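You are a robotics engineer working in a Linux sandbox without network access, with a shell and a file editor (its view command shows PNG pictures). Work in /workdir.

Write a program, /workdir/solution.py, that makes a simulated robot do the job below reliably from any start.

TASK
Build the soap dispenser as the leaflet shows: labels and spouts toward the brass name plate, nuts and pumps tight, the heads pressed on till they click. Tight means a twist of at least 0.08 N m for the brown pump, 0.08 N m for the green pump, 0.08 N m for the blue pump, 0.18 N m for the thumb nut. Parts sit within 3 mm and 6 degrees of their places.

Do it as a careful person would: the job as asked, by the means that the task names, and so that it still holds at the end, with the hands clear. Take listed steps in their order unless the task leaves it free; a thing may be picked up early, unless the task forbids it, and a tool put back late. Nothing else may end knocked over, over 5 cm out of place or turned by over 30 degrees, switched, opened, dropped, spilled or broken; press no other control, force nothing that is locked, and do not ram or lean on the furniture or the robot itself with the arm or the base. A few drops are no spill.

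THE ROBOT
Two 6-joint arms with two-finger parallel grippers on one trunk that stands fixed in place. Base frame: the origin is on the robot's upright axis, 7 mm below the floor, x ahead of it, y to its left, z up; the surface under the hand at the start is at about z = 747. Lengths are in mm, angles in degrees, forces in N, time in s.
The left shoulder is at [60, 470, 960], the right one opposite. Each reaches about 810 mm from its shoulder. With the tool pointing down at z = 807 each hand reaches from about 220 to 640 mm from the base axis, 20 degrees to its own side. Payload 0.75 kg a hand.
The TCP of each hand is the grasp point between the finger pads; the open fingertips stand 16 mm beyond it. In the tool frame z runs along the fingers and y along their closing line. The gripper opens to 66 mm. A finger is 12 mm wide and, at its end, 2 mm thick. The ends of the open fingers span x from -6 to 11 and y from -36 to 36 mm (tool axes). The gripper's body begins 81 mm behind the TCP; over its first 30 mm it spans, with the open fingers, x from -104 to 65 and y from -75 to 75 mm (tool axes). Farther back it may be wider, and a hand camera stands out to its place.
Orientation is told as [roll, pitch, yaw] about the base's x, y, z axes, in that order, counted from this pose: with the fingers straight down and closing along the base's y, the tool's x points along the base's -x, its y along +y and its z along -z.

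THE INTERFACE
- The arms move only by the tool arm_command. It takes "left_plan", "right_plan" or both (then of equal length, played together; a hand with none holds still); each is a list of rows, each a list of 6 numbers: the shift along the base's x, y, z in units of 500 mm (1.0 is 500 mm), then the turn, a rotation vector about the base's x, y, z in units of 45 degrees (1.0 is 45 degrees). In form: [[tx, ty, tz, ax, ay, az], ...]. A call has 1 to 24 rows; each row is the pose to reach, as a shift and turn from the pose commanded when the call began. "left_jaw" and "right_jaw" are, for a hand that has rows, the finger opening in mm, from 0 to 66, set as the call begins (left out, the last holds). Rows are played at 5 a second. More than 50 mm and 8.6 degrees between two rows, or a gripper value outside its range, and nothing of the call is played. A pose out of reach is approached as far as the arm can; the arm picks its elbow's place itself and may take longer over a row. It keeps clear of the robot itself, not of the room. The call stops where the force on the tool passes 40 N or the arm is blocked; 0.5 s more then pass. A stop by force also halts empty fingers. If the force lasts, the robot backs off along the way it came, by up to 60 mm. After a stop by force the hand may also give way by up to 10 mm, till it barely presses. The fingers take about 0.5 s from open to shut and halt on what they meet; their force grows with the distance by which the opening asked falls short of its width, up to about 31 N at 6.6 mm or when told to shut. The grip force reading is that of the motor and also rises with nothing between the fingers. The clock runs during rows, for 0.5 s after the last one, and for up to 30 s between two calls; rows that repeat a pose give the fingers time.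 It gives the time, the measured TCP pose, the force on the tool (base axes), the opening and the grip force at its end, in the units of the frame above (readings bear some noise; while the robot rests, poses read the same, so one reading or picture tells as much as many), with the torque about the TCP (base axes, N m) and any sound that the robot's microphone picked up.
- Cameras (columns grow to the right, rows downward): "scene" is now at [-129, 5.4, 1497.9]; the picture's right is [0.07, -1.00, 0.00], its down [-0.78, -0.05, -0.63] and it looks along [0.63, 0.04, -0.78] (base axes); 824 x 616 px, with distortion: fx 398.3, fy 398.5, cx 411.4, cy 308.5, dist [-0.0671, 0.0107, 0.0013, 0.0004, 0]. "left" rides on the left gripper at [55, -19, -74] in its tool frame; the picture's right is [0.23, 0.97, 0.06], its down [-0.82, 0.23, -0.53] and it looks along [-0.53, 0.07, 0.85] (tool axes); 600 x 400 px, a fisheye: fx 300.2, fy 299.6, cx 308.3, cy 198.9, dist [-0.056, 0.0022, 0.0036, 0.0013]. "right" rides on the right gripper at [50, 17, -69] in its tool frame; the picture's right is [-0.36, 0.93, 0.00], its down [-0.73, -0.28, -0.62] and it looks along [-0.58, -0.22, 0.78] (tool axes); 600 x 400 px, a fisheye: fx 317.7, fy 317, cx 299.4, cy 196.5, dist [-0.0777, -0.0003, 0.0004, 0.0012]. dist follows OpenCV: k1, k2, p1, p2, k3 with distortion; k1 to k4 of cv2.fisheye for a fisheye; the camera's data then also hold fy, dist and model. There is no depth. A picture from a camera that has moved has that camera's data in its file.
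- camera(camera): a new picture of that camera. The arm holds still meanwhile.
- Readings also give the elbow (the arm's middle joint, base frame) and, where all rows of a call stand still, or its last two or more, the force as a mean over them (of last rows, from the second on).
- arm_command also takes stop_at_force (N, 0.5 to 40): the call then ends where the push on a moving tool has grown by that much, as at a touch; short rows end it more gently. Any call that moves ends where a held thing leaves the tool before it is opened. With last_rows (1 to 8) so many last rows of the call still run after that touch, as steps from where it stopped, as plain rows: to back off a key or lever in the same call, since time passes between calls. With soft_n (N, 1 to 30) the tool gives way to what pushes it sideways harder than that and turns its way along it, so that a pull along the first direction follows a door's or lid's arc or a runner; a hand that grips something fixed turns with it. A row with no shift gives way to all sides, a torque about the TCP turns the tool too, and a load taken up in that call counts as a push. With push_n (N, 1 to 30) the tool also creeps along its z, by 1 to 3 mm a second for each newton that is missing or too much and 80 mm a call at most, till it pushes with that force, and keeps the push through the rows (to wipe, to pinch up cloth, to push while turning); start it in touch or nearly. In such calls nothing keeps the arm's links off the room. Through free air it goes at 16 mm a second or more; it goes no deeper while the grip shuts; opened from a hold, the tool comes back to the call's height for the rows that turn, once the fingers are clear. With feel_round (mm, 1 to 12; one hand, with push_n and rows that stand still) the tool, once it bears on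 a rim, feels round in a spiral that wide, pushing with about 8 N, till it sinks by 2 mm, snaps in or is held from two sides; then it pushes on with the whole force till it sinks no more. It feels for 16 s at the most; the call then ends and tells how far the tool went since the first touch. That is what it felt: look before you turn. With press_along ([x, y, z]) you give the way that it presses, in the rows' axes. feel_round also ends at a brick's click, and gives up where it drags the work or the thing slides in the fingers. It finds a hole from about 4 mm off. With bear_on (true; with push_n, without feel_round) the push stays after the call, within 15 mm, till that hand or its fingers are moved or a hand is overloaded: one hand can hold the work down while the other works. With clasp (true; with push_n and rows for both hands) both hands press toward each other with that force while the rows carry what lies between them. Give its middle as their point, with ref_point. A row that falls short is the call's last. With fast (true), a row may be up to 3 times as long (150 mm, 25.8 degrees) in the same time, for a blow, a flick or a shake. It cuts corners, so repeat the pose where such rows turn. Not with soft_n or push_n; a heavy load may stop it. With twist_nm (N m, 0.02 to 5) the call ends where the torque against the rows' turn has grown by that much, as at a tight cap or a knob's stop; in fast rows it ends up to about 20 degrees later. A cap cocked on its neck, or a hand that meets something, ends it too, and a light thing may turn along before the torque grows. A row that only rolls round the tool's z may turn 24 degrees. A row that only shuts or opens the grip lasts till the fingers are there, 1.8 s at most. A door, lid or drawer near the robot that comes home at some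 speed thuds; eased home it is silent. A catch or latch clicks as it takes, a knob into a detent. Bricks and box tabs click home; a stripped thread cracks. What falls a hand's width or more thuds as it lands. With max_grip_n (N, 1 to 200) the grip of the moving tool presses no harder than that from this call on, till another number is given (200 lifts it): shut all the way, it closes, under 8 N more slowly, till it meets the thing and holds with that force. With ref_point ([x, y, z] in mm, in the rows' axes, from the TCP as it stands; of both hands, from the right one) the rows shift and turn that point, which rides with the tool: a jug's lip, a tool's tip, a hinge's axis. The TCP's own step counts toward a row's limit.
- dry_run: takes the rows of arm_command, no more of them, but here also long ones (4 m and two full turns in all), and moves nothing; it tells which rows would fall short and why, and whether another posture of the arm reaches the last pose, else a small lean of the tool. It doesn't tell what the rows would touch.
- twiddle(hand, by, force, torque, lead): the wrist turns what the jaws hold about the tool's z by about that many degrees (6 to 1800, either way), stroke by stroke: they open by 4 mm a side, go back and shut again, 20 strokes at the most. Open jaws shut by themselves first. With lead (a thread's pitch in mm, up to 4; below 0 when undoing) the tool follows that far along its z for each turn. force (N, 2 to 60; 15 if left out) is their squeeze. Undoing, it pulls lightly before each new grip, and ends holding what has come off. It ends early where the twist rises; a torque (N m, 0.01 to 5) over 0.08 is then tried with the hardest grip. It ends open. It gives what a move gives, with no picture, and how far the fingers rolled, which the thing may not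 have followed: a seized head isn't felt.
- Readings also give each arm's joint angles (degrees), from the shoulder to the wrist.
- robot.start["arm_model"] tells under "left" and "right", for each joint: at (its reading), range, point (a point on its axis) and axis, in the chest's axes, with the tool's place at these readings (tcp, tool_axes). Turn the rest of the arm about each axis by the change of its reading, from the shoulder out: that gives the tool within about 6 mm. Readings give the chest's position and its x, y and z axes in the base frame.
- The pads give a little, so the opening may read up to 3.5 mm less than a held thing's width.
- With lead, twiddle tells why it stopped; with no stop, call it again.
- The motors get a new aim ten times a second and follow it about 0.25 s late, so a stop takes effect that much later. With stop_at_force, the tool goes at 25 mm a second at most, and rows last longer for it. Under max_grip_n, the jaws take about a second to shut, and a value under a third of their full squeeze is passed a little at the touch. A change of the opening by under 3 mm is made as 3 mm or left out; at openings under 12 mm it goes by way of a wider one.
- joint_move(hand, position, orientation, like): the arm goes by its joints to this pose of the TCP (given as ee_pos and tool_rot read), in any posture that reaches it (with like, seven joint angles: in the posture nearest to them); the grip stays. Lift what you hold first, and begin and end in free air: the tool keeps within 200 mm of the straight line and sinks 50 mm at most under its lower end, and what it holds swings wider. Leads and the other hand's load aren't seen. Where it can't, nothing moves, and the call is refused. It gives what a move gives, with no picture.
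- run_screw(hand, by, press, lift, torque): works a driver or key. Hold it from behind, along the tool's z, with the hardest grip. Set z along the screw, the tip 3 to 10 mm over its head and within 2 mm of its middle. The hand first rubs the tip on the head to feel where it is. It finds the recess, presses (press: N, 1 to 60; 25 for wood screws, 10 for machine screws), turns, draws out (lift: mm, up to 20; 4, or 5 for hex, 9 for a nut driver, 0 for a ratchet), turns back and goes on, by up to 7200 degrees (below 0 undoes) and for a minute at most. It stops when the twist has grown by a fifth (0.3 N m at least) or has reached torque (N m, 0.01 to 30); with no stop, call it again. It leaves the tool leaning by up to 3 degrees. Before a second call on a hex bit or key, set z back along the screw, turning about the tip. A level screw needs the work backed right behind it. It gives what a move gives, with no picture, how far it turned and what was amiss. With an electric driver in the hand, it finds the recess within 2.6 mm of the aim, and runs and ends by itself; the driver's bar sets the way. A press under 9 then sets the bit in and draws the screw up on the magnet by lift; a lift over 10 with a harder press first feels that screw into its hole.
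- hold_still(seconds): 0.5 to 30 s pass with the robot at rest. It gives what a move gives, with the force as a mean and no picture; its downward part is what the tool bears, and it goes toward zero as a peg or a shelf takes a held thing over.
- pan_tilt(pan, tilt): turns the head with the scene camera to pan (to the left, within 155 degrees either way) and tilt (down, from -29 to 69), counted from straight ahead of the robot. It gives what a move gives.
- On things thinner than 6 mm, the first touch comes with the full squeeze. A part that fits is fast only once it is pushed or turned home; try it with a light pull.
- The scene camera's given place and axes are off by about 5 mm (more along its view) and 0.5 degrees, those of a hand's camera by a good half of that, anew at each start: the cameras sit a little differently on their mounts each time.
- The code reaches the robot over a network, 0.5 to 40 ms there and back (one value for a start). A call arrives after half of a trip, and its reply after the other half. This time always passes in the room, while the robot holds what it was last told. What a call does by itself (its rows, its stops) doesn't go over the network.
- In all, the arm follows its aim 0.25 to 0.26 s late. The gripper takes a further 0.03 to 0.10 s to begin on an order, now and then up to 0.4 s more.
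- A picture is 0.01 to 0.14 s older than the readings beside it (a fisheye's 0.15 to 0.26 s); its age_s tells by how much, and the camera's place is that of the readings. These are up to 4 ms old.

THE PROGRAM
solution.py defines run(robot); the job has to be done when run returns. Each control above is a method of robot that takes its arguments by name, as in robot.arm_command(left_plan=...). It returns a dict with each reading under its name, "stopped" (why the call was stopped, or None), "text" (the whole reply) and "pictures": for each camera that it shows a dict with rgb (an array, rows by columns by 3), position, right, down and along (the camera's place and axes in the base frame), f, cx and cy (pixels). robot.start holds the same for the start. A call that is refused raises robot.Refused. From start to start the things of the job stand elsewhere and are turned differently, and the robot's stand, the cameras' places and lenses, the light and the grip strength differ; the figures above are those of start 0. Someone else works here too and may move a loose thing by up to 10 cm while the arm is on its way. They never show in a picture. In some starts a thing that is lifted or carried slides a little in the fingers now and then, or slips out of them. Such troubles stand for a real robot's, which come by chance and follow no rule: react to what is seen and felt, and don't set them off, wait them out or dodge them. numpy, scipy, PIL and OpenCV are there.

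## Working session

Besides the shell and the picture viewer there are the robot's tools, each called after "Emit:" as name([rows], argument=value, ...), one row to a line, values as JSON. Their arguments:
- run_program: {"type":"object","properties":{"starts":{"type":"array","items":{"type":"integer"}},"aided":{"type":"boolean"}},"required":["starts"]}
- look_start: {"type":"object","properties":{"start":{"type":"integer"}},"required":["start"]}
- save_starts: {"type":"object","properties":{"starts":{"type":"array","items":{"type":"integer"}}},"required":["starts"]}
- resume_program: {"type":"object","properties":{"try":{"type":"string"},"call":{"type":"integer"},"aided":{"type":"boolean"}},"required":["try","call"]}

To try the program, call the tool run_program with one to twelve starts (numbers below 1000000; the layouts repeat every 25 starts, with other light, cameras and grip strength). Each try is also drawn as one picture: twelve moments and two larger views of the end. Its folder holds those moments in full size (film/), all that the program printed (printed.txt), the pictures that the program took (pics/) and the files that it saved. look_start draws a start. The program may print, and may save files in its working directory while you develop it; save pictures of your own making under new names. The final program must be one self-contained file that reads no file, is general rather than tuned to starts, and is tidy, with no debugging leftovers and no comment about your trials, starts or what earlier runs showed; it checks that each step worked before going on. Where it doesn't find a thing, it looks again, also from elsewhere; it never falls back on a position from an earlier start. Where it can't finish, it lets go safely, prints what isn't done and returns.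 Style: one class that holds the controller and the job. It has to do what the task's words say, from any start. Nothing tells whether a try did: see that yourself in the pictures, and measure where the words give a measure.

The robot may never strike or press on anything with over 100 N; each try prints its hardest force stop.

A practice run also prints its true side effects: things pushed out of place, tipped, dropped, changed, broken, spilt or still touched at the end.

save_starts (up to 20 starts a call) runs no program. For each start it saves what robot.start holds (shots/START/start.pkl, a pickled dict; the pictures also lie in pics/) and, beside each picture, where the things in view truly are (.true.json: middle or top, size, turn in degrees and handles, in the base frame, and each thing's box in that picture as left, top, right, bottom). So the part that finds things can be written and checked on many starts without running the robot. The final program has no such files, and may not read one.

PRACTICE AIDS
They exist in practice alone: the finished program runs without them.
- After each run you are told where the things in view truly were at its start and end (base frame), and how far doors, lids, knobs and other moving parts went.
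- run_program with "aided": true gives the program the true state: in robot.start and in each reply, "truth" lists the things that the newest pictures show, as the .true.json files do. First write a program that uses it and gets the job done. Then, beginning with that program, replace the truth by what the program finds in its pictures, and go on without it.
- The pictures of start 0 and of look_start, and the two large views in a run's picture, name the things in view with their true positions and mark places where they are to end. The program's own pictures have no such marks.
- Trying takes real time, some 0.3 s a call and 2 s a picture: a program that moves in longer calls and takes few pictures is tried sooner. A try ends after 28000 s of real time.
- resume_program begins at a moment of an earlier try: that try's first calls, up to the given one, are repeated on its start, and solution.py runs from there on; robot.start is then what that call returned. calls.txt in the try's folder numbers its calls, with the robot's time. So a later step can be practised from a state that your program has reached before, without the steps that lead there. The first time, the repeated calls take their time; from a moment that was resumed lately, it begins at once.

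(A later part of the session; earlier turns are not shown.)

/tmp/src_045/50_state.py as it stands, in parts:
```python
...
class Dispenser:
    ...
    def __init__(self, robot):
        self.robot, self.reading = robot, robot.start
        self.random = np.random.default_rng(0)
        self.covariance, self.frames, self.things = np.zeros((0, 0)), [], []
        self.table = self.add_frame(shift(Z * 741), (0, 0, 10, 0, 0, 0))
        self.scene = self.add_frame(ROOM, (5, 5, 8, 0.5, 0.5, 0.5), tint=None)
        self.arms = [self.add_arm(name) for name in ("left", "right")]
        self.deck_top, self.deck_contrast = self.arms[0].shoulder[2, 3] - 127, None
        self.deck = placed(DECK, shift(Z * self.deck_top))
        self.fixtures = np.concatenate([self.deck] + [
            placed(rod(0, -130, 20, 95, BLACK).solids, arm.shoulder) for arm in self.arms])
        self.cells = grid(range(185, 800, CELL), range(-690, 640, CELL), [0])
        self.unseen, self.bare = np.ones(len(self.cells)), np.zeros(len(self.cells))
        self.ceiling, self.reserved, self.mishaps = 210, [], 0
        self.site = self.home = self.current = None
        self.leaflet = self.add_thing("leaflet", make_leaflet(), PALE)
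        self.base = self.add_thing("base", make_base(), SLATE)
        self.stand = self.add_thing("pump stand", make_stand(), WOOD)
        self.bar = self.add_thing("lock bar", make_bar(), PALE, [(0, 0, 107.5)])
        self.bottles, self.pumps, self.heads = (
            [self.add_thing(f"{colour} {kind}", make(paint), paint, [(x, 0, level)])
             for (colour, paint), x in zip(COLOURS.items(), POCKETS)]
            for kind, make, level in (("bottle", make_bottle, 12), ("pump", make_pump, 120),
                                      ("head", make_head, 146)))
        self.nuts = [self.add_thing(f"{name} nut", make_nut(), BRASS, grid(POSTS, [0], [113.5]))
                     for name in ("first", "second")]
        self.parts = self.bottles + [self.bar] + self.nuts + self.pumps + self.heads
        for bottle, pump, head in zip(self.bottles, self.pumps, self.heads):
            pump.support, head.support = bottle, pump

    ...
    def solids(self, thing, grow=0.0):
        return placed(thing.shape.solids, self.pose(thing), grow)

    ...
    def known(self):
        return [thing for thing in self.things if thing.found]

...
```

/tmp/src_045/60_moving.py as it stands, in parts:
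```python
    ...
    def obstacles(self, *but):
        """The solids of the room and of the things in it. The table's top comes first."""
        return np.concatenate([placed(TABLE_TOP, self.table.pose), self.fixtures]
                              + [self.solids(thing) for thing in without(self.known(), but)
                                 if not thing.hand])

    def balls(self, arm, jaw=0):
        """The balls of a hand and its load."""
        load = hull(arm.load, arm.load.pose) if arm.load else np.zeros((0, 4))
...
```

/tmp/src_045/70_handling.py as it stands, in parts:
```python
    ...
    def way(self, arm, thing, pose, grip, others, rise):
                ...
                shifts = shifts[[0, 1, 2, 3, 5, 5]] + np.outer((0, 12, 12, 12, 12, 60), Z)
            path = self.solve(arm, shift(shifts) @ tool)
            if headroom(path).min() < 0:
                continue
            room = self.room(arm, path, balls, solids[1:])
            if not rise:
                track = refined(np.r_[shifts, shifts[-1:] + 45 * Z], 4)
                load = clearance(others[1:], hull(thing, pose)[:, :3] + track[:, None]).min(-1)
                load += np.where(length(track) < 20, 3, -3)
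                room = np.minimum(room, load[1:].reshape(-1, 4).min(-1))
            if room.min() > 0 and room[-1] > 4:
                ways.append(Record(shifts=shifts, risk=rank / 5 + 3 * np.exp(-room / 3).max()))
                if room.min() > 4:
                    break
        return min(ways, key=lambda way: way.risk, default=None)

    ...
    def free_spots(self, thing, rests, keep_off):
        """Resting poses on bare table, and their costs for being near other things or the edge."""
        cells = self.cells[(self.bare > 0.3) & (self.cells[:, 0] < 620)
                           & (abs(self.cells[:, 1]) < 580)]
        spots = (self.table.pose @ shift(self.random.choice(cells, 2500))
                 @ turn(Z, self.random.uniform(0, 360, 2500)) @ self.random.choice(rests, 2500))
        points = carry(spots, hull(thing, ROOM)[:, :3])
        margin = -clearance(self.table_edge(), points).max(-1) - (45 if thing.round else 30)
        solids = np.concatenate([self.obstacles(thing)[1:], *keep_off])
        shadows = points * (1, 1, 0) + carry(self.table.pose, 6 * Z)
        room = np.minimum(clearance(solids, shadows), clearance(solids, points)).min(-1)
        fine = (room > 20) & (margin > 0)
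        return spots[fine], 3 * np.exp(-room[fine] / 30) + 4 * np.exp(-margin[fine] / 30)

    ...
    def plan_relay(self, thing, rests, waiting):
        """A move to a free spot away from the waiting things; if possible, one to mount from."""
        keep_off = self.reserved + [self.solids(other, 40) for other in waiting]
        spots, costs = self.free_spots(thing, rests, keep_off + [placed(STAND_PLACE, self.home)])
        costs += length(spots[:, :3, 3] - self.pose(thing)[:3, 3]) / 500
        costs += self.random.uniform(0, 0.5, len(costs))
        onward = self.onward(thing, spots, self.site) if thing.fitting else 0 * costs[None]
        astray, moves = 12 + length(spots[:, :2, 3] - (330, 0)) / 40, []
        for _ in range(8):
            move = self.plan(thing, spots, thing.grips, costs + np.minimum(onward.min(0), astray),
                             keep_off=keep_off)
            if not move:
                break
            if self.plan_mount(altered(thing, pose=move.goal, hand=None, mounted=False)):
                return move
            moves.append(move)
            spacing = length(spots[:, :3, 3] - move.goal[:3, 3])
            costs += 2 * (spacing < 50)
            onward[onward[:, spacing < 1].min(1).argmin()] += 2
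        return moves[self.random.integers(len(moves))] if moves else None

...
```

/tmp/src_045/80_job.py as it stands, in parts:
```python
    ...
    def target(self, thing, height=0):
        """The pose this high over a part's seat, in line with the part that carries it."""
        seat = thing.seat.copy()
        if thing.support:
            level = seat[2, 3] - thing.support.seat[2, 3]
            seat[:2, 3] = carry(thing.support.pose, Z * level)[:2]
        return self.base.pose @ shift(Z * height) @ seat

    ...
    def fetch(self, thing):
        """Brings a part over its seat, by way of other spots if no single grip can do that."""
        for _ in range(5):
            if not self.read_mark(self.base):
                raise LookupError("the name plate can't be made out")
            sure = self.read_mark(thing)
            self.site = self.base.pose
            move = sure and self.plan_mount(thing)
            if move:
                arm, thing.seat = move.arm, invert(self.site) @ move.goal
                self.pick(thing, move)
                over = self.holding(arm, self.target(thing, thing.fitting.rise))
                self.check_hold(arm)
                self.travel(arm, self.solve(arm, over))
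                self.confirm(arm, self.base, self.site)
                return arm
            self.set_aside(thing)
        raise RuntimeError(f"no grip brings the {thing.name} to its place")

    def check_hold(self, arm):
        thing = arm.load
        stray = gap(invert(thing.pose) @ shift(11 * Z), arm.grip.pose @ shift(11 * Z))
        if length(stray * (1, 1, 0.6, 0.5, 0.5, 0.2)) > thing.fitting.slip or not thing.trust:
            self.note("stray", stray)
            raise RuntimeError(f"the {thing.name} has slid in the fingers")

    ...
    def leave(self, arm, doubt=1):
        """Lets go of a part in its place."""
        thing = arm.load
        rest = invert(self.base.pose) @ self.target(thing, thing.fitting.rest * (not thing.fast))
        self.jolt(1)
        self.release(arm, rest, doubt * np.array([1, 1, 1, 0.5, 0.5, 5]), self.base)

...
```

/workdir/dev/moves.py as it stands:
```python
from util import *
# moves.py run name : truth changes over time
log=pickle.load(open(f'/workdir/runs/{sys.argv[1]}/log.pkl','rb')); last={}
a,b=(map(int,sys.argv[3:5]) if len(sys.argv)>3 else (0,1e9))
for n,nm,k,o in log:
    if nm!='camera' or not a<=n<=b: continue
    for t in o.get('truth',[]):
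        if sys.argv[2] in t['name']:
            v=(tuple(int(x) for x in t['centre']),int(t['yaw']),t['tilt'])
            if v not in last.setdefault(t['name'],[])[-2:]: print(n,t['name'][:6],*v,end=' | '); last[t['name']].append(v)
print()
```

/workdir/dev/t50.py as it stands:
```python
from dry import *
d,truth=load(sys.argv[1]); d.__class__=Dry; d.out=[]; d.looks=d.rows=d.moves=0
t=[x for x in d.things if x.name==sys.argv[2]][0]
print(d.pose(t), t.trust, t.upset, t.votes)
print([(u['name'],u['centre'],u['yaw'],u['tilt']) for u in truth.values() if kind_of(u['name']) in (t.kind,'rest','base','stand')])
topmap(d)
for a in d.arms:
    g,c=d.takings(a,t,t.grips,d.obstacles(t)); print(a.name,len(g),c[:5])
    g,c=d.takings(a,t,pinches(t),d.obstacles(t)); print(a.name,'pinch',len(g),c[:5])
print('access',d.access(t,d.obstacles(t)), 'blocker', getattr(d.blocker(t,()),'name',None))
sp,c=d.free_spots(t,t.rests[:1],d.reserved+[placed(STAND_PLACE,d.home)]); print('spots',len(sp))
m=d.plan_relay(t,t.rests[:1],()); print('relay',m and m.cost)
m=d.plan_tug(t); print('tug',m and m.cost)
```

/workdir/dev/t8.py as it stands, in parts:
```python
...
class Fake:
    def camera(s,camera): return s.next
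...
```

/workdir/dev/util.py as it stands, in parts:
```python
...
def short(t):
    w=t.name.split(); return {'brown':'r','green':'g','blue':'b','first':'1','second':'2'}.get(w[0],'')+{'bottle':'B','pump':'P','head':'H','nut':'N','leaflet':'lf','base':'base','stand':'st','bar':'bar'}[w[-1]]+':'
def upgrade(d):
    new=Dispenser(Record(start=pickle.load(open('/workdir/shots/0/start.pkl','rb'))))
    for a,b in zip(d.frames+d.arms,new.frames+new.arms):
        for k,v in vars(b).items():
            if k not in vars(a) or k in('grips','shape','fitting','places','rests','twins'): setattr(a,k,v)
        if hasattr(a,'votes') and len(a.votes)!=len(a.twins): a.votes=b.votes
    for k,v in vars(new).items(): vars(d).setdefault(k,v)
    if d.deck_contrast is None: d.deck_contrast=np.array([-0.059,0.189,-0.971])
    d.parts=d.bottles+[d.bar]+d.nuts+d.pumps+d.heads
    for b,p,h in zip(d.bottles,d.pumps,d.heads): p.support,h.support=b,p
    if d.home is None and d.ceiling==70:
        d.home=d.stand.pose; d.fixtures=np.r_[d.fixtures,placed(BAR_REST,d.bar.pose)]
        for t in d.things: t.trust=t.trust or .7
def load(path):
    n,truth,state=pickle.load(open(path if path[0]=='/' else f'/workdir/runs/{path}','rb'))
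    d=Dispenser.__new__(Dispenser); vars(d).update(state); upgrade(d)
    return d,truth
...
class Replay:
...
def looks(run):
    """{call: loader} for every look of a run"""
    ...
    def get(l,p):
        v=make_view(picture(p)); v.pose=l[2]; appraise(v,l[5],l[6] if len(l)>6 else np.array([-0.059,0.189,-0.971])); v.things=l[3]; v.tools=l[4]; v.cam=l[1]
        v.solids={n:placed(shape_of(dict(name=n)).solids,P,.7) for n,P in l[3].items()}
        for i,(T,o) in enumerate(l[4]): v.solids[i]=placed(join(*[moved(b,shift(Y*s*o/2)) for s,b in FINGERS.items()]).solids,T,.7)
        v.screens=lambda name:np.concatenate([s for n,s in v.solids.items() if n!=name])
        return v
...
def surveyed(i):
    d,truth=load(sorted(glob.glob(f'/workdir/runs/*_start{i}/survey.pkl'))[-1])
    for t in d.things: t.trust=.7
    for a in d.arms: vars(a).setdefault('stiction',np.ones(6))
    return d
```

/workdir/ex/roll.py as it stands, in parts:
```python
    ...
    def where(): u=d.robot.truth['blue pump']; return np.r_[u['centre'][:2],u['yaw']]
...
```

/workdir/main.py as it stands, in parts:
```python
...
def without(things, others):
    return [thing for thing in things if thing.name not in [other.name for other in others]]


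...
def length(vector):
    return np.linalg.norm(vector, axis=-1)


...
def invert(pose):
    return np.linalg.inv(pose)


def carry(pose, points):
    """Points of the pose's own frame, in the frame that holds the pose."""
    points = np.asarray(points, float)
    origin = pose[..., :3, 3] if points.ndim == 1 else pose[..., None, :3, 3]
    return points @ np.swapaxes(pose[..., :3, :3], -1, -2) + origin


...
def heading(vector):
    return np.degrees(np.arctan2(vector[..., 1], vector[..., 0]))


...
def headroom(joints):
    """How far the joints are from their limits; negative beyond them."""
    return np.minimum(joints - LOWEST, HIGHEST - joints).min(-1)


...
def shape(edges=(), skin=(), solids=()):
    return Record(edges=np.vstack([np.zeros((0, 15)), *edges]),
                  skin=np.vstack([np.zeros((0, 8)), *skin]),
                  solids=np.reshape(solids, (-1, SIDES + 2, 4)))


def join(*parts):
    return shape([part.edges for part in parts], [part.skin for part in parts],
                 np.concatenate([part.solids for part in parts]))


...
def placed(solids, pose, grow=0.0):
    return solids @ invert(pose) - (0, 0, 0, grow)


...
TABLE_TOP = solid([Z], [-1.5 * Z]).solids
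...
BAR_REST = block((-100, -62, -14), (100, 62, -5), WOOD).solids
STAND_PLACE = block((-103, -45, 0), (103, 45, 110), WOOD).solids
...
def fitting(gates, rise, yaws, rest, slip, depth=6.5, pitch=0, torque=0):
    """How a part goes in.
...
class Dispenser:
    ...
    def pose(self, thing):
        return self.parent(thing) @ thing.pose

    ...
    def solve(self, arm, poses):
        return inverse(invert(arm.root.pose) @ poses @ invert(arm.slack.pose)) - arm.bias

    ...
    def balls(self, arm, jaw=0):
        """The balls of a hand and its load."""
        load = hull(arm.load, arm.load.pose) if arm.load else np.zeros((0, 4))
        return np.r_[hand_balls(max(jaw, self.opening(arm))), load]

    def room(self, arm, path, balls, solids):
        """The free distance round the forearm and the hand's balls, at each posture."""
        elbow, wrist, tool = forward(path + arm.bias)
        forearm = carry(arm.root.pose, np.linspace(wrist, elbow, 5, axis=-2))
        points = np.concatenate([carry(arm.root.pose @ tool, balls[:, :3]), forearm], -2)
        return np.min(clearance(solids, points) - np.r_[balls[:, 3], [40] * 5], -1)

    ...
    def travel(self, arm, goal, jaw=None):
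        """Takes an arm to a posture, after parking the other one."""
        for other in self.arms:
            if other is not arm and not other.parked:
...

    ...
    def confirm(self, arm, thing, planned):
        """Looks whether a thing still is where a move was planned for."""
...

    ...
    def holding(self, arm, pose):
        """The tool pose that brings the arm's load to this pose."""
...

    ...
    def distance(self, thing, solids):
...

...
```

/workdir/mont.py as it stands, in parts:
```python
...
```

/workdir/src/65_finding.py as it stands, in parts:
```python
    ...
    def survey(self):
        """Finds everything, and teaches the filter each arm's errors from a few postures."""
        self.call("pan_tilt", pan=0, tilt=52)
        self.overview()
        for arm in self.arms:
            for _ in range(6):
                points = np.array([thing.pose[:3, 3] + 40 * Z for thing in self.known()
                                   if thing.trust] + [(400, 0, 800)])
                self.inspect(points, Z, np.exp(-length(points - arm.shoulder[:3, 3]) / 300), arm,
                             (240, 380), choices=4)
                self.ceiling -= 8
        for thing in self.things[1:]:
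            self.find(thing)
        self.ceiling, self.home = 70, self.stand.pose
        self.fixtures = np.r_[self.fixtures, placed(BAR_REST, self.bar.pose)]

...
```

View /workdir/v/a.png

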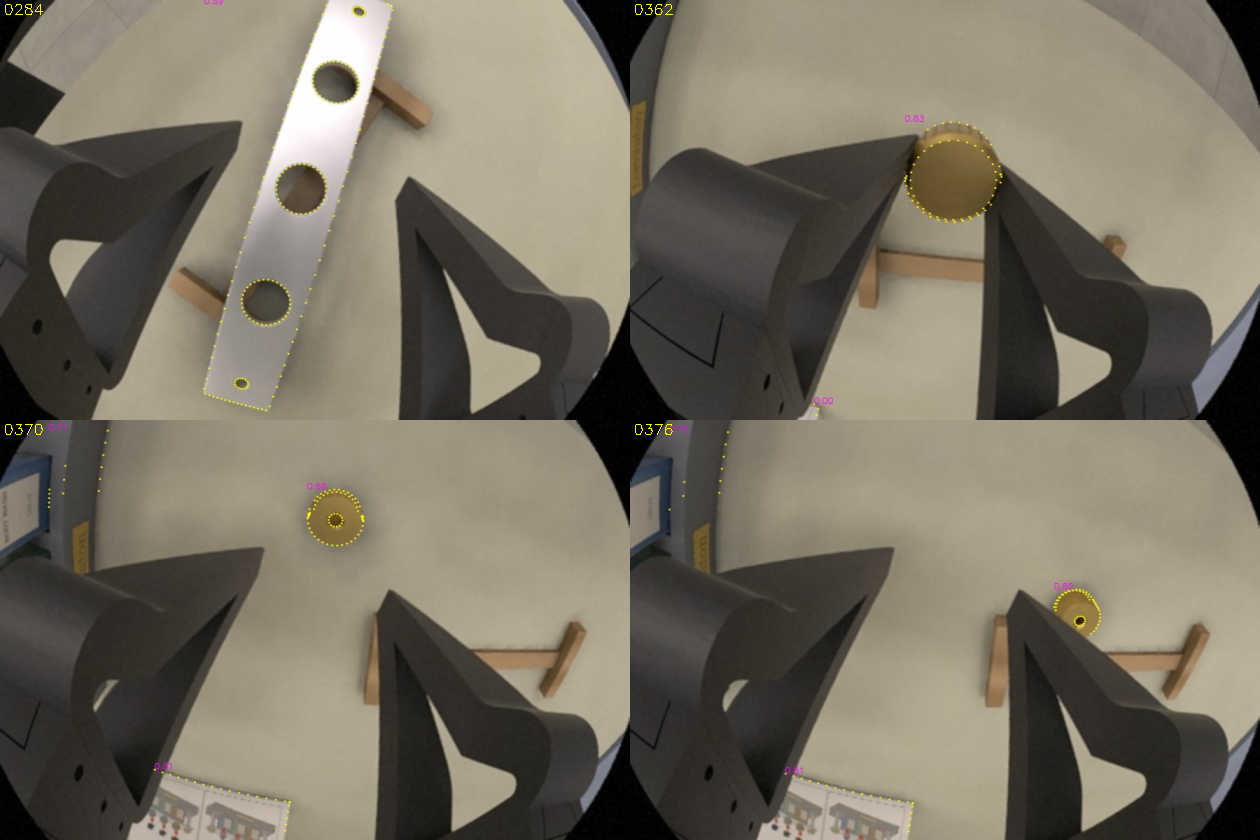

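```bash
cd /workdir && export OMP_NUM_THREADS=1 && ./e <<'E'
sub('src/60_moving.py','''        """The solids of the room and of the things in it. The table's top comes first."""
        return np.concatenate([placed(TABLE_TOP, self.table.pose), self.fixtures]
                              + [self.solids(thing) for thing in without(self.known(), but)
                                 if not thing.hand])''','''        """The solids of the room and of the things in it. The table's top comes first.

        The bar's low rest is only known roughly, and gets a wide berth unless that leads nowhere.
        """
        things = [self.solids(thing) for thing in without(self.known(), but) if not thing.hand]
        return np.concatenate([placed(TABLE_TOP, self.table.pose), self.fixtures, *things,
                               *self.bar_rest * (self.mishaps < 3)])''')
sub('src/65_finding.py','''        self.fixtures = np.r_[self.fixtures, placed(BAR_REST, self.bar.pose)]''','''        self.bar_rest = [placed(BAR_REST, self.bar.pose)]''')
sub('src/50_state.py','''        self.ceiling, self.reserved, self.mishaps = 210, [], 0''','''        self.ceiling, self.reserved, self.bar_rest, self.mishaps = 210, [], [], 0''')
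sub('src/70_handling.py','''        spots, costs = self.free_spots(thing, rests, keep_off + [placed(STAND_PLACE, self.home)])''','''        spots, costs = self.free_spots(thing, rests, keep_off)''')
sub('src/70_handling.py','''        solids = np.concatenate([self.obstacles(thing)[1:], *keep_off])''','''        solids = np.concatenate([self.obstacles(thing)[1:], placed(STAND_PLACE, self.home),
                                 *self.bar_rest, *keep_off])''')
sub('src/70_handling.py','''                load += np.where(length(track) < 20, 3, -3)''','''                load -= np.minimum(np.where(length(track) < 20, -3, 3), load[0] - 2)''')
sub('dev/util.py','''        d.home=d.stand.pose; d.fixtures=np.r_[d.fixtures,placed(BAR_REST,d.bar.pose)]
        for t in d.things: t.trust=t.trust or .7
''','''        d.home=d.stand.pose; d.bar_rest=[placed(BAR_REST,d.bar.pose)]
        for t in d.things: t.trust=t.trust or .7
    if len(d.fixtures)>3: d.fixtures,d.bar_rest=d.fixtures[:3],[d.fixtures[3:]]
''')
sub('dev/t50.py',"t=[x for","d.mishaps=3; t=[x for")
E
./build.sh; cd dev; for a in "045_start109/trouble218.pkl|blue bottle" "045_start100/trouble337.pkl|lock bar" "045_start103/trouble230.pkl|lock bar" "045_start124/trouble376.pkl|first nut"; do IFS='|' read p n <<< "$a"; echo "== $a"; python t50.py $p "$n" | tail -n 8 | grep -v right; done; cat drop.py; cat ../drop.sh ../dry.sh
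```

```text
== 045_start109/trouble218.pkl|blue bottle
left 77 [0.5  0.7  0.75 0.77 0.77]
left pinch 80 [0.37 0.41 0.54 0.63 0.63]
access 1.2396287307064253 blocker None
spots 836
relay 4.214309627745843
tug 5.277172147536124
== 045_start100/trouble337.pkl|lock bar
left 80 [0.52 0.52 0.75 0.82 0.97]
left pinch 80 [0.45 0.59 0.66 0.69 0.78]
access 1.1585625833692732 blocker None
spots 142
relay 2.646921978690121
tug 6.268794732161521
== 045_start103/trouble230.pkl|lock bar
left 0 []
left pinch 80 [0.49 0.55 0.67 0.67 0.7 ]
access inf blocker None
spots 32
relay None
tug 7.40252096316569
== 045_start124/trouble376.pkl|first nut
left 80 [0.68 0.82 0.82 0.83 0.87]
left pinch 80 [0.18 0.2  0.2  0.2  0.32]
access 0.8529932719802156 blocker None
spots 1197
relay None
tug 1.3045387157574624
from dry import *
import io,contextlib,copy
# drop.py mode kinds layouts.. : can a part be mounted from a random place and rest?
mode,kinds=sys.argv[1],sys.argv[2].split(',')
for i in map(int,sys.argv[3:]):
    f=f'/tmp/states{i}.pkl'
    if not os.path.exists(f):
        d=surveyed(i); d.__class__=Dry; d.out=[]; d.looks=d.rows=d.moves=0; d.robot=Record(Refused=KeyError); S={}
        for t in [d.base]+d.bottles: t.votes[0]+=1000
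        d.attempt(d.place_base)
        for p in d.parts: S[p.name]=pickle.dumps(vars(d)); d.attempt(d.install,p)
        pickle.dump(S,open(f,'wb'))
    S=pickle.load(open(f,'rb'))
    for j,name in enumerate(S):
        if kind_of(name) not in kinds: continue
        d=Dry.__new__(Dry); vars(d).update(pickle.loads(S[name])); upgrade(d); d.out=[]; d.moves=0; rnd=np.random.default_rng(100*i+j)
        t=[t for t in d.parts if t.name==name][0]; others=d.obstacles(t)[1:]; edge=d.table_edge()
        for _ in range(999):
            k=rnd.integers(len(t.rests)) if mode=='drop' else 0
            if mode=='drop': P=d.table.pose@shift((d.base.pose[:3,3]+rnd.normal(0,110,3))*(1,1,0))@turn(Z,rnd.uniform(0,360))@t.rests[k]
            else: P=nudge(t.pose,np.r_[turn(Z,rnd.uniform(0,360))[:3,0]*rnd.uniform(30,100),0,0,rnd.uniform(-30,30)])
            pts=hull(t,P)[:,:3]
            if clearance(others,pts).min()>1 and clearance(edge,pts).max()<0 and pts[:,0].min()>170: break
        t.pose=P; t0=time.time()
        with contextlib.redirect_stdout(io.StringIO()):
            for d.mishaps in range(2):
                try: d.install(t); break
                except (RuntimeError,ValueError) as e: d.out.append(str(e))
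        print(i,name,k,P[:2,3].round(),int(heading(P[:3,2])),'OK' if t.done else 'FAIL',d.moves,f'cpu {time.time()-t0:.0f}',' '.join(d.out)[:120],flush=True)
#!/bin/bash
cd /workdir; ./build.sh; export OMP_NUM_THREADS=1 OPENBLAS_NUM_THREADS=1; cd dev
python drop.py $1 $2 $(seq 0 2 ${3:-24}) > /tmp/a.txt 2>&1 &  python drop.py $1 $2 $(seq 1 2 ${3:-24}) > /tmp/b.txt 2>&1; wait; cat /tmp/a.txt /tmp/b.txt | sort -n > /tmp/$1.txt
awk '{k=$3" "$4; n[k]++; if(/FAIL/) f[k]++} END{for(k in n) print k, f[k]+0"/"n[k]}' /tmp/$1.txt | sort
#!/bin/bash
cd /workdir; ./build.sh; export OMP_NUM_THREADS=1 OPENBLAS_NUM_THREADS=1
python dev/dry.py ${1:-0} $(seq 0 2 24) > /tmp/a.txt 2>&1 &  python dev/dry.py ${1:-0} $(seq 1 2 24) > /tmp/b.txt 2>&1; wait; cat /tmp/a.txt /tmp/b.txt | sort -n > /tmp/dry.txt
```

```bash
cd /workdir && ./lq 045_start101 470 600 | grep -v seek | cut -c1-130 | head -75
```

```text
[473] gripped lock bar 39.3 [-0.68 -0.27 -1.79 0.24 -0.08 -0.24]
[478] arm_command stopped: stopped in row 11 (left hand): the held thing left the tool
[478] heard: thud
Trouble: the left arm was stopped: stopped in row 11 (left hand): the held thing left the tool
[478] TROUBLE swing < follow_route < follow_route < travel < fetch < mount < install
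[481] move lock bar left 4.5 [429.59 254.59 740.73] 48 9.0 [ 0. 0. 70.]
[489] gripped lock bar 39.6 [ 0.2 0.18 -0.74 0.08 0.02 -0.1 ]
[494] jump lock bar [ 85.85 1.78 25.47 5.56 9.1 1.34 -13.46]
[496] jump lock bar [ 59.65 4.2 12.31 -6.06 -11.75 1.52 -6.23]
[496] move lock bar left 3.6 [359.85 35.83 850.15] 40 3.6 [ 0. 0. 70.]
[503] gripped lock bar 39.3 [-0.72 -0.09 -0.56 0.17 -0.27 0.25]
[511] line [ 1.12 20.7 ] [ 0.97 -0.4 46.88 0.2 0.26 -0.09]
[511] truly [ 1.12 0.23 46.5 1. -0.24]
[513] line [ 2.2 14.51] [ 1.2 -1.83 40.8 -0.12 -0.18 -0.04]
[513] truly [ 2.03 -0.2 40.5 1. -0.25]
[515] line [0.65 6.69] [-0.49 0.34 33.07 -0.08 -0.09 -0.09]
[515] truly [-0.64 -1.11 32.5 1. -0.24]
[517] line [0.22 0.52] [-0.08 -0.2 26.91 0.12 -0.04 0.01]
[517] truly [ 0.71 -0.64 25.5 1. -0.23]
[519] sunk [ 3.68 -9.74] [-0.21 3.57 16.24 0.32 0.42 0.22] [0.3, -1.6, 1.6]
[519] truly [-1.99 0.7 15.5 1. -0.35]
[520] line [3.95 2.66] [-0.24 3.79 16.22 0.3 0.44 0.17]
[520] truly [-2. 0.7 15.5 1. -0.39]
[522] line [1.3 1.06] [-0.37 1.19 15.44 -0.03 0.2 0.12]
[522] truly [ 0.67 -0.63 14.5 1. -0.42]
[524] line [0.58 1.19] [-0.04 0.42 15.43 -0.19 0.1 0.14]
[524] truly [ 1.57 -1.08 14.5 1. -0.41]
[526] sunk [0.97 0.87] [ 0.56 -0.53 14.26 -0.34 -0.54 0.19] [1.4, -1.4, 15.9]
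[526] truly [ 2.9 -0.63 13.5 0. -0.41]
[527] pulled [-0.84 -0.71 7.3 -0. -0.25 0.13] [3.8, -5.8, -4.8]
[528] line [1.82 7.6 ] [-0.24 -1.23 21.05 -0.24 -0.68 0.38]
[528] truly [ 3.33 -1.98 21.5 1. 0.6 ]
[530] line [0.9 2.2] [ 0.46 0.64 16.46 0.16 -0.06 -0.06]
[530] truly [ 1.99 -0.18 15.5 1. -0.44]
[532] jump pump stand [20.66 1.45 -4.48 1.69 -0.46 -0.15 -0.39]
[532] line [0.88 0.63] [ 0.11 -0.59 15.09 0.08 -0.11 0.25]
[532] truly [ 3.33 -1.96 14.5 0. -0.44]
[534] sunk [1.05 0.18] [-0.39 -0.95 14.23 -0.15 -0.21 -0.01] [1.9, -1.7, 14.4]
[534] truly [ 3.32 -1.95 13.5 0. -0.46]
[535] pulled [-0.46 0.16 6.81 0.06 0.13 -0.27] [2.1, -2.7, -5.5]
[536] line [2.83 6.83] [-0.78 -1.03 21.1 -0.1 -0.06 -0.29]
[536] truly [ 3.31 -1.96 20.5 0. -0.46]
[538] line [0.91 2.81] [ 1.23 0.5 16.71 0.2 0.26 0.09]
[538] truly [ 2.42 0.73 15.51 1. -0.46]
[540] line [0.27 1.49] [ 1.22 -0.24 15.89 0.02 0.08 -0.08]
[540] truly [ 3.31 0.29 15.51 0. -0.46]
[542] sunk [2.33 0.08] [ 1.54 -0.57 13.67 -0.41 -0.19 -0.43] [0.4, 0.7, 12.6]
[542] truly [ 4.19 -0.14 13.51 0. -0.48]
[543] pulled [-0.62 -1.66 7.54 0.15 -0.06 -0.14] [1.5, -2.0, -6.5]
[544] line [4.01 7.64] [ 0.96 -2.5 21.44 -0.26 -0.26 -0.56]
[544] truly [ 5.95 -1.04 21.51 0. -0.48]
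[546] line [1.96 5.03] [-0.07 -0.92 18.96 -0.25 -0.13 -0.25]
[546] truly [ 2.38 -1.48 18.5 0. -0.47]
[548] line [1.07 2.67] [-1.66 1.3 16.92 0.11 0.06 0.17]
[548] truly [ 0.15 -1.48 16.5 1. 0.53]
[550] line [0.94 2.73] [-1.2 1.42 16.89 0.19 -0.01 0.22]
[550] truly [ 0.14 -1.49 16.5 1. 0.54]
[552] line [1.1 2.66] [-0.31 0.12 16.77 -0.1 -0.23 0.19]
[552] truly [ 1.48 -1.04 16.5 0. 0.54]
[554] line [1.13 2.62] [-0.37 0.08 16.76 -0.08 -0.23 0.24]
[554] truly [ 1.48 -1.05 16.5 0. 0.55]
[556] line [1.37 3.97] [-0.55 -0.31 17.97 -0.21 -0.13 -0.38]
[556] truly [ 2.37 -1.5 17.5 0. -0.46]
[558] line [0.34 3.76] [-0.81 0.41 18.22 -0.18 0.32 -0. ]
[558] truly [ 1.47 -1.06 17.5 0. -0.46]
[560] slid lock bar 3.0
[560] sunk [ 2.8 -0.03] [-2.24 1.51 9.75 1.9 1.4 0.18] [0.5, -0.5, 2.0]
[560] truly [ 0.15 -1.49 8.5 3. 0.54]
[561] pulled [-0.32 0.02 12.72 0.2 0.06 0.16] [2.7, -1.6, -6.1]
[562] line [ 5.44 13.07] [-2.61 1.46 22.42 2.09 1.5 0.36]
[562] truly [-0.34 -2.41 21.5 3. 0.54]
[564] line [1.28 8.87] [ 1.26 -1.36 22.51 0.36 0.22 0.24]
[564] truly [ 4.13 -0.16 21.51 1. 0.54]
[566] line [2.37 5.01] [-0.68 -1.64 19.22 -0.07 -0.19 -0.29]
[566] truly [ 4.13 -2.39 18.51 0. -0.45]
```

```bash
cd /workdir && python mont.py v/a.png 2 0.8 runs/045_start101/o/0509.jpg runs/045_start101/o/0517.jpg runs/045_start101/o/0534.jpg runs/045_start101/o/0560.jpg
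```

```text
(no output)
```

View /workdir/v/a.png

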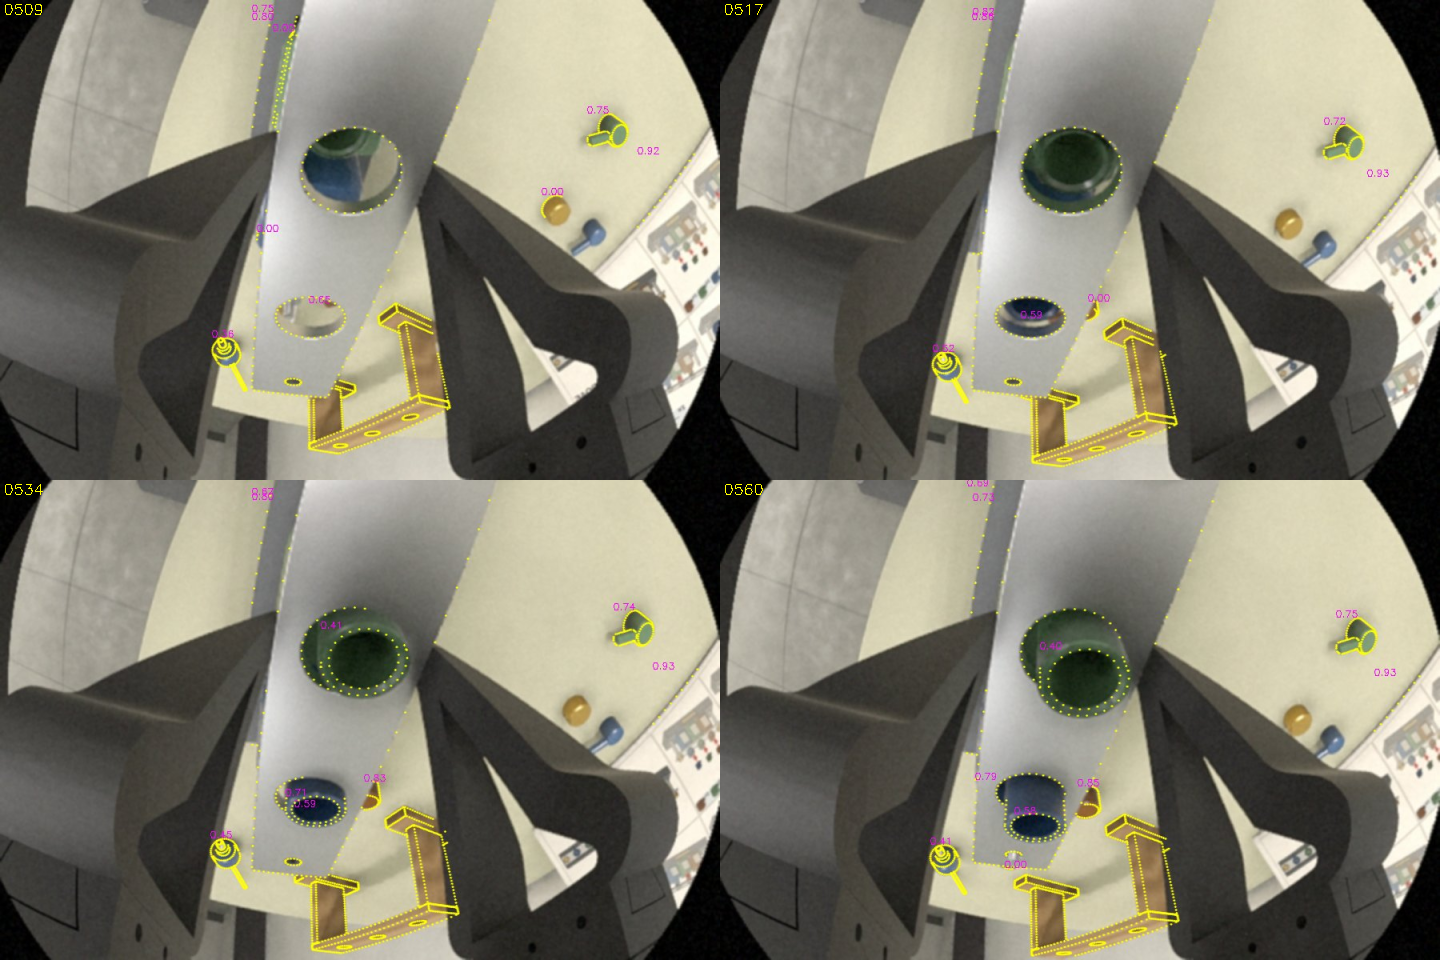

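```bash
cd /workdir && cat > rt <<'E'
#!/bin/bash
# rt runs.. : retries at the gates by kind
for r in "$@"; do for d in runs/${r}_*; do awk -v r=$(basename $d) '/BEGIN/{k=$4; b[k]++} /pulled/{n[k]++} END{for(k in b) print k, b[k], n[k]+0, r}' $d/dev.txt; done; done | awk '{b[$1]+=$2; n[$1]+=$3; if($3) l[$1]=l[$1]" "substr($4,2,2)"_"substr($4,10)":"$3} END{for(k in b) print k, b[k], n[k], l[k]}'
E
chmod +x rt; ./rt 039 043 044 045; for d in runs/04[345]_*; do awk '/BEGIN/{k=$4; c=0} k=="bar" && /line/{l=$0; getline; t=$0} k=="bar" && /sunk/{c++; if(c==2){print l; print t}}' $d/dev.txt | tr -d '[]' | awk 'NR==1{x=$5;y=$6;z=$7;w=$10} NR==2{printf "(%.1f %.1f %.1f %.1f) ", $3-x,$4-y,$5-z,$7-w}'; done
```

```text
nut 81 8  39_33:1 43_68:2 44_85:1 44_92:1 45_113:1 45_115:1 45_120:1
pump 123 40  39_27:1 39_30:4 39_33:13 39_41:3 39_42:4 43_51:3 43_65:1 44_77:1 44_78:1 44_96:1 45_115:6 45_118:1 45_120:1
bottle 135 16  39_27:1 39_32:2 39_35:1 39_47:1 39_49:2 43_63:1 43_71:3 44_78:1 44_96:1 45_101:1 45_115:1 45_118:1
head 118 4  39_33:1 39_35:1 43_65:1 45_101:1
bar 45 23  44_92:1 44_96:3 45_101:6 45_107:1 45_109:3 45_113:3 45_115:1 45_118:4 45_124:1
(-4.1 -0.2 17.2 -0.2) (2.0 -0.7 11.4 -0.4) (1.6 -1.2 11.5 -0.2) (1.0 -0.3 14.1 0.5) (1.4 -0.2 14.2 0.0) (2.8 0.4 13.4 -0.5) (1.0 0.2 12.5 -0.5) (-0.1 -0.1 16.9 -0.3) (7.8 -0.6 8.4 0.1) (-2.8 0.0 18.6 -0.4) (-0.6 -0.6 16.0 -0.5) (6.4 -1.0 10.1 0.2) (-2.1 -1.0 14.4 -0.4) (-3.1 -0.7 15.1 0.6) (-4.0 -0.2 18.8 -0.5) (2.6 0.1 12.0 -0.5) (-1.1 -0.4 17.0 -0.6) (1.5 -0.3 12.3 -0.8) (-2.8 -0.4 18.6 -0.2) (3.0 0.3 13.4 0.5) (-2.3 -1.1 15.0 0.4) (-3.9 0.4 16.5 -0.2) (-0.2 0.3 16.5 0.6) (1.6 -1.5 -0.9 -0.6) (2.3 -0.3 0.0 -0.7) (0.5 0.6 0.1 0.9) (62.5 0.2 0.1 0.5) (-1.0 -0.4 0.4 -0.4) (0.3 -0.4 0.1 0.0) (-0.2 -1.2 1.9 0.7) (0.8 0.5 0.9 -0.9) 
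```

```bash
cd /workdir && export OMP_NUM_THREADS=1 && for n in 'dispenser base' 'green bottle' 'blue bottle' 'lock bar'; do python dev/moves.py 045_start101 "$n" 440 562 | cut -c1-1000; done; cd dev; cat > t53.py <<'E'
from util import *
f=open('/workdir/runs/045_start101/looks.pkl','rb')
while f.peek(1):
    l=pickle.load(f)
    if 440<l[0]<545:
        T=l[3]; B=invert(T['base']); print(l[0],l[1],T['base'][:3,3],round(heading(T['base'][:3,0]),2),*[np.r_[(B@T[n])[:3,3],carry(B@T[n],122*Z)[:2]] for n in ('green bottle','blue bottle')])
E
python t53.py | tr -s ' '
```

```text
440 dispen (359, 33, 806) -64 0 | 
440 green  (360, 33, 818) -63 0 | 528 green  (360, 32, 818) -63 0 | 532 green  (360, 32, 818) -63 1 | 542 green  (360, 32, 818) -64 1 | 544 green  (361, 31, 818) -64 2 | 546 green  (360, 32, 818) -64 0 | 548 green  (360, 33, 818) -64 0 | 
440 blue b (387, -24, 837) -63 1 | 442 blue b (387, -24, 832) -63 1 | 446 blue b (387, -23, 818) -63 0 | 528 blue b (387, -24, 818) -63 0 | 532 blue b (387, -24, 818) -63 1 | 538 blue b (387, -23, 818) -63 0 | 542 blue b (387, -24, 818) -64 1 | 544 blue b (388, -25, 818) -64 2 | 546 blue b (387, -23, 818) -64 0 | 
440 lock b (429, 439, 762) -128 0 | 462 lock b (429, 440, 832) -128 0 | 467 lock b (429, 440, 762) -129 0 | 477 lock b (428, 440, 831) -128 0 | 481 lock b (458, 272, 748) -180 0 | 494 lock b (440, 290, 748) 159 0 | 507 lock b (441, 289, 818) 159 1 | 509 lock b (362, 34, 904) 116 1 | 511 lock b (360, 32, 902) 116 1 | 513 lock b (360, 31, 896) 116 1 | 515 lock b (358, 33, 888) 116 1 | 517 lock b (359, 32, 881) 116 1 | 519 lock b (359, 35, 871) 116 1 | 522 lock b (359, 32, 870) 116 1 | 524 lock b (359, 31, 870) 116 1 | 526 lock b (360, 30, 869) 116 0 | 528 lock b (359, 29, 877) 117 1 | 530 lock b (360, 31, 871) 116 1 | 532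 lock b (359, 29, 870) 116 0 | 534 lock b (359, 29, 869) 116 0 | 536 lock b (359, 29, 876) 116 0 | 538 lock b (361, 31, 871) 116 1 | 540 lock b (361, 30, 871) 116 0 | 542 lock b (361, 29, 869) 116 0 | 544 lock b (361, 27, 877) 116 0 | 546 lock b (359, 30, 874) 116 0 | 548 lock b (358, 32, 872) 117 1 | 552 lock b (359, 31, 872) 117 0 | 556 lock b (359, 30, 873) 116 0 | 55
442 left [359.2 34.18 742.79] -63.92 [ 1.45 -0.13 11.2 -1.22 1.23] [62.28 -0.47 26.93 62.47 0.02]
446 left [358.98 33.95 742.8 ] -63.87 [ 1.45 -0.13 11.2 -1.22 1.23] [61.91 -0.5 12.67 61.39 0.81]
449 left [359. 33.97 742.79] -63.87 [ 1.45 -0.13 11.2 -1.22 1.23] [61.91 -0.49 12.67 61.39 0.82]
451 left [359.01 33.97 742.77] -63.87 [ 1.45 -0.13 11.2 -1.22 1.23] [61.91 -0.49 12.67 61.39 0.82]
462 left [359.01 33.97 742.77] -63.87 [ 1.45 -0.13 11.2 -1.22 1.23] [61.91 -0.49 12.67 61.39 0.82]
467 left [359.01 33.97 742.77] -63.87 [ 1.45 -0.13 11.2 -1.22 1.23] [61.91 -0.49 12.67 61.39 0.82]
469 left [359.01 33.97 742.77] -63.87 [ 1.45 -0.13 11.2 -1.22 1.23] [61.91 -0.49 12.67 61.39 0.82]
471 left [359.01 33.97 742.77] -63.87 [ 1.45 -0.13 11.2 -1.22 1.23] [61.91 -0.49 12.67 61.39 0.82]
477 left [359.01 33.97 742.77] -63.87 [ 1.45 -0.13 11.2 -1.22 1.23] [61.91 -0.49 12.67 61.39 0.82]
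481 left [359. 33.91 742.72] -63.87 [ 1.45 -0.13 11.2 -1.22 1.23] [61.91 -0.49 12.67 61.39 0.82]
483 left [359. 33.91 742.72] -63.87 [ 1.45 -0.13 11.2 -1.22 1.23] [61.91 -0.49 12.67 61.39 0.82]
485 left [359. 33.91 742.7 ] -63.87 [ 1.45 -0.13 11.2 -1.22 1.23] [61.91 -0.49 12.67 61.39 0.82]
494 left [359. 33.91 742.7 ] -63.87 [ 1.45 -0.13 11.2 -1.22 1.23] [61.91 -0.49 12.67 61.39 0.82]
496 left [359.65 35.9 742.65] -63.72 [ 1.6 -0.2 11.27 -1.06 1.3 ] [61.76 -0.48 12.16 61.2 0.81]
498 left [359.91 35.81 742.64] -63.69 [ 1.59 -0.2 11.27 -1.06 1.3 ] [61.76 -0.48 12.15 61.2 0.81]
500 left [360.03 35.82 742.63] -63.69 [ 1.59 -0.2 11.27 -1.07 1.3 ] [61.76 -0.49 12.14 61.19 0.81]
507 left [360.06 35.77 742.65] -63.68 [ 1.59 -0.2 11.27 -1.07 1.3 ] [61.76 -0.49 12.14 61.19 0.81]
509 left [359.37 35.18 742.63] -63.73 [ 1.61 -0.12 11.25 -1.05 1.38] [61.82 -0.39 12.13 61.27 0.92]
511 left [359.15 35.01 742.62] -63.76 [ 1.62 -0.09 11.25 -1.04 1.4 ] [61.84 -0.36 12.12 61.3 0.96]
513 left [359.15 34.61 742.61] -63.75 [ 1.6 -0.09 11.25 -1.06 1.41] [61.84 -0.35 12.1 61.3 0.97]
515 left [359.12 34.53 742.61] -63.76 [ 1.6 -0.08 11.24 -1.06 1.42] [61.85 -0.34 12.1 61.3 0.98]
517 left [359.12 34.56 742.62] -63.77 [ 1.6 -0.08 11.24 -1.06 1.42] [61.85 -0.34 12.1 61.3 0.98]
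519 left [359.39 33.79 742.55] -63.65 [ 1.55 -0.13 11.26 -1.13 1.38] [61.54 -0.37 12.23 61.03 0.67]
520 left [359.46 33.68 742.54] -63.61 [ 1.54 -0.14 11.26 -1.16 1.38] [61.27 -0.29 12.26 60.84 0.64]
522 left [359.5 33.58 742.53] -63.58 [ 1.53 -0.15 11.26 -1.17 1.38] [61.06 -0.28 12.33 60.63 0.64]
524 left [359.52 33.53 742.52] -63.59 [ 1.52 -0.15 11.27 -1.19 1.37] [60.92 -0.28 12.38 60.51 0.64]
526 left [359.52 33.48 742.52] -63.59 [ 1.52 -0.15 11.27 -1.2 1.37] [60.77 -0.25 12.4 60.44 0.63]
528 left [359.46 33.37 742.51] -63.6 [ 1.52 -0.15 11.27 -1.21 1.38] [60.76 -0.22 12.37 60.44 0.66]
530 left [359.45 33.39 742.51] -63.56 [ 1.52 -0.15 11.28 -1.21 1.39] [60.6 -0.16 12.39 60.28 0.66]
532 left [359.45 33.39 742.52] -63.56 [ 1.52 -0.15 11.27 -1.21 1.38] [60.43 -0.19 12.46 60.24 0.66]
534 left [359.5 33.34 742.52] -63.54 [ 1.52 -0.16 11.27 -1.23 1.38] [60.22 -0.18 12.52 60.15 0.66]
536 left [359.53 33.33 742.51] -63.54 [ 1.51 -0.17 11.27 -1.23 1.38] [60.22 -0.18 12.53 60.15 0.66]
538 left [359.53 33.31 742.51] -63.54 [ 1.51 -0.17 11.28 -1.23 1.38] [60.19 -0.12 12.54 60.15 0.65]
540 left [359.57 33.25 742.51] -63.54 [ 1.51 -0.17 11.27 -1.24 1.38] [60.01 -0.08 12.58 60.11 0.64]
542 left [359.62 33.27 742.54] -63.52 [ 1.51 -0.18 11.26 -1.25 1.39] [59.83 -0.05 12.61 60.05 0.65]
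544 left [359.63 33.28 742.54] -63.52 [ 1.51 -0.19 11.26 -1.26 1.39] [59.83 -0.06 12.62 60.05 0.65]
```

```bash
cd /workdir && export OMP_NUM_THREADS=1 && ./e <<'E'
sub('src/80_job.py','''                over = self.holding(arm, self.target(thing, thing.fitting.rise))
                self.check_hold(arm)
                self.travel(arm, self.solve(arm, over))
                self.confirm(arm, self.base, self.site)
                return arm
''','''                self.check_hold(arm)
                over = self.solve(arm, self.holding(arm, self.target(thing, thing.fitting.rise)))
                for joints in [*self.peeks(arm, over), over]:
                    self.travel(arm, joints)
                    self.confirm(arm, self.base, self.site)
                return arm
''')
sub('src/80_job.py','''    def check_hold(self, arm):''','''    def peeks(self, arm, joints):
        """The bar hides the base from the hand's camera. These postures hold it crosswise."""
        turned = joints + np.outer((-50, 50), np.eye(6)[5])
        free = self.room(arm, turned, self.balls(arm), self.obstacles()) > 12
        return turned[free & (headroom(turned) > 0) & (arm.load is self.bar)]

    def check_hold(self, arm):''')
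sub('src/80_job.py','doubt * np.array([1, 1, 1, 0.5, 0.5, 5])','doubt * np.array([1, 1, 1, 0.2, 0.2, 5])')
E
./build.sh; cd dev; cat > t54.py <<'E'
from util import *
import itertools
S={}
for i in range(25):
    d=surveyed(i); S[i]=d
    T=d.things
    def c(t): return carry(t.pose,t.shape.skin[:,:3].mean(0))
    g=min((d.distance(a,d.solids(b)),short(a),short(b)) for a,b in itertools.permutations(T,2) if not (a.kind in('pump','stand') and b.kind in('pump','stand') and max(a.pose[2,3],b.pose[2,3])>800))
    print(i,' '.join(f"{short(t)}{c(t)[0]:.0f},{c(t)[1]:.0f}{'^'*(t.pose[2,3]>800)}" for t in T),round(g[0]),g[1:])
E
python t54.py
```

```text
Traceback (most recent call last):
  File "/workdir/dev/t54.py", line 9, in <module>
    print(i,' '.join(f"{short(t)}{c(t)[0]:.0f},{c(t)[1]:.0f}{'^'*(t.pose[2,3]>800)}" for t in T),round(g[0]),g[1:])
            ~~~~~~~~^^^^^^^^^^^^^^^^^^^^^^^^^^^^^^^^^^^^^^^^^^^^^^^^^^^^^^^^^^^^^^^^^^^^^^^^^^^^
  File "/workdir/dev/t54.py", line 9, in <genexpr>
    print(i,' '.join(f"{short(t)}{c(t)[0]:.0f},{c(t)[1]:.0f}{'^'*(t.pose[2,3]>800)}" for t in T),round(g[0]),g[1:])
                                                             ~~~^^~~~~~~~~~~~~~~~~
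TypeError: can't multiply sequence by non-int of type 'numpy.bool'
```

```bash
cd /workdir/dev && export OMP_NUM_THREADS=1 && cat > t54.py <<'E'
from util import *
import itertools
im=np.full((720,1200,3),255,np.uint8); px=lambda p:(int((750-p[1])*.8),int((1000-p[0])*.8)); G={}
for i in range(25):
    d=surveyed(i); T=d.things
    for t in T:
        c=carry(t.pose,t.shape.skin[:,:3].mean(0)); cv2.putText(im,short(t)[:-1][-2:]+'^'*int(t.pose[2,3]>800),px(c),0,.4,{'bottle':(255,0,0),'pump':(0,160,0),'head':(0,0,255),'nut':(0,180,220),'base':(0,0,0),'bar':(255,0,255)}.get(t.kind,(0,100,160)))
    for a in T:
        g=min(d.distance(a,d.solids(b)) for b in T if b is not a and max(a.pose[2,3],b.pose[2,3])<800) if a.pose[2,3]<800 else 99
        G.setdefault(a.kind,[]).append(round(g))
for k in G: print(k,sorted(G[k])[:14])
cv2.imwrite('/workdir/v/a.png',im)
E
python t54.py
```

```text
leaflet [4, 15, 17, 17, 19, 20, 22, 22, 30, 36, 39, 39, 44, 45]
base [11, 17, 17, 18, 18, 19, 19, 19, 20, 22, 22, 23, 24, 24]
stand [4, 5, 5, 6, 6, 7, 8, 9, 9, 11, 14, 16, 17, 17]
bar [23, 26, 35, 39, 40, 41, 42, 42, 43, 43, 45, 49, 50, 54]
bottle [18, 19, 20, 20, 20, 21, 23, 24, 26, 27, 29, 29, 30, 31]
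pump [2, 3, 3, 3, 4, 4, 4, 4, 4, 5, 5, 5, 5, 5]
head [3, 13, 14, 17, 17, 18, 20, 20, 21, 21, 21, 21, 22, 24]
nut [3, 16, 17, 18, 19, 19, 21, 24, 24, 24, 27, 28, 31, 34]
```

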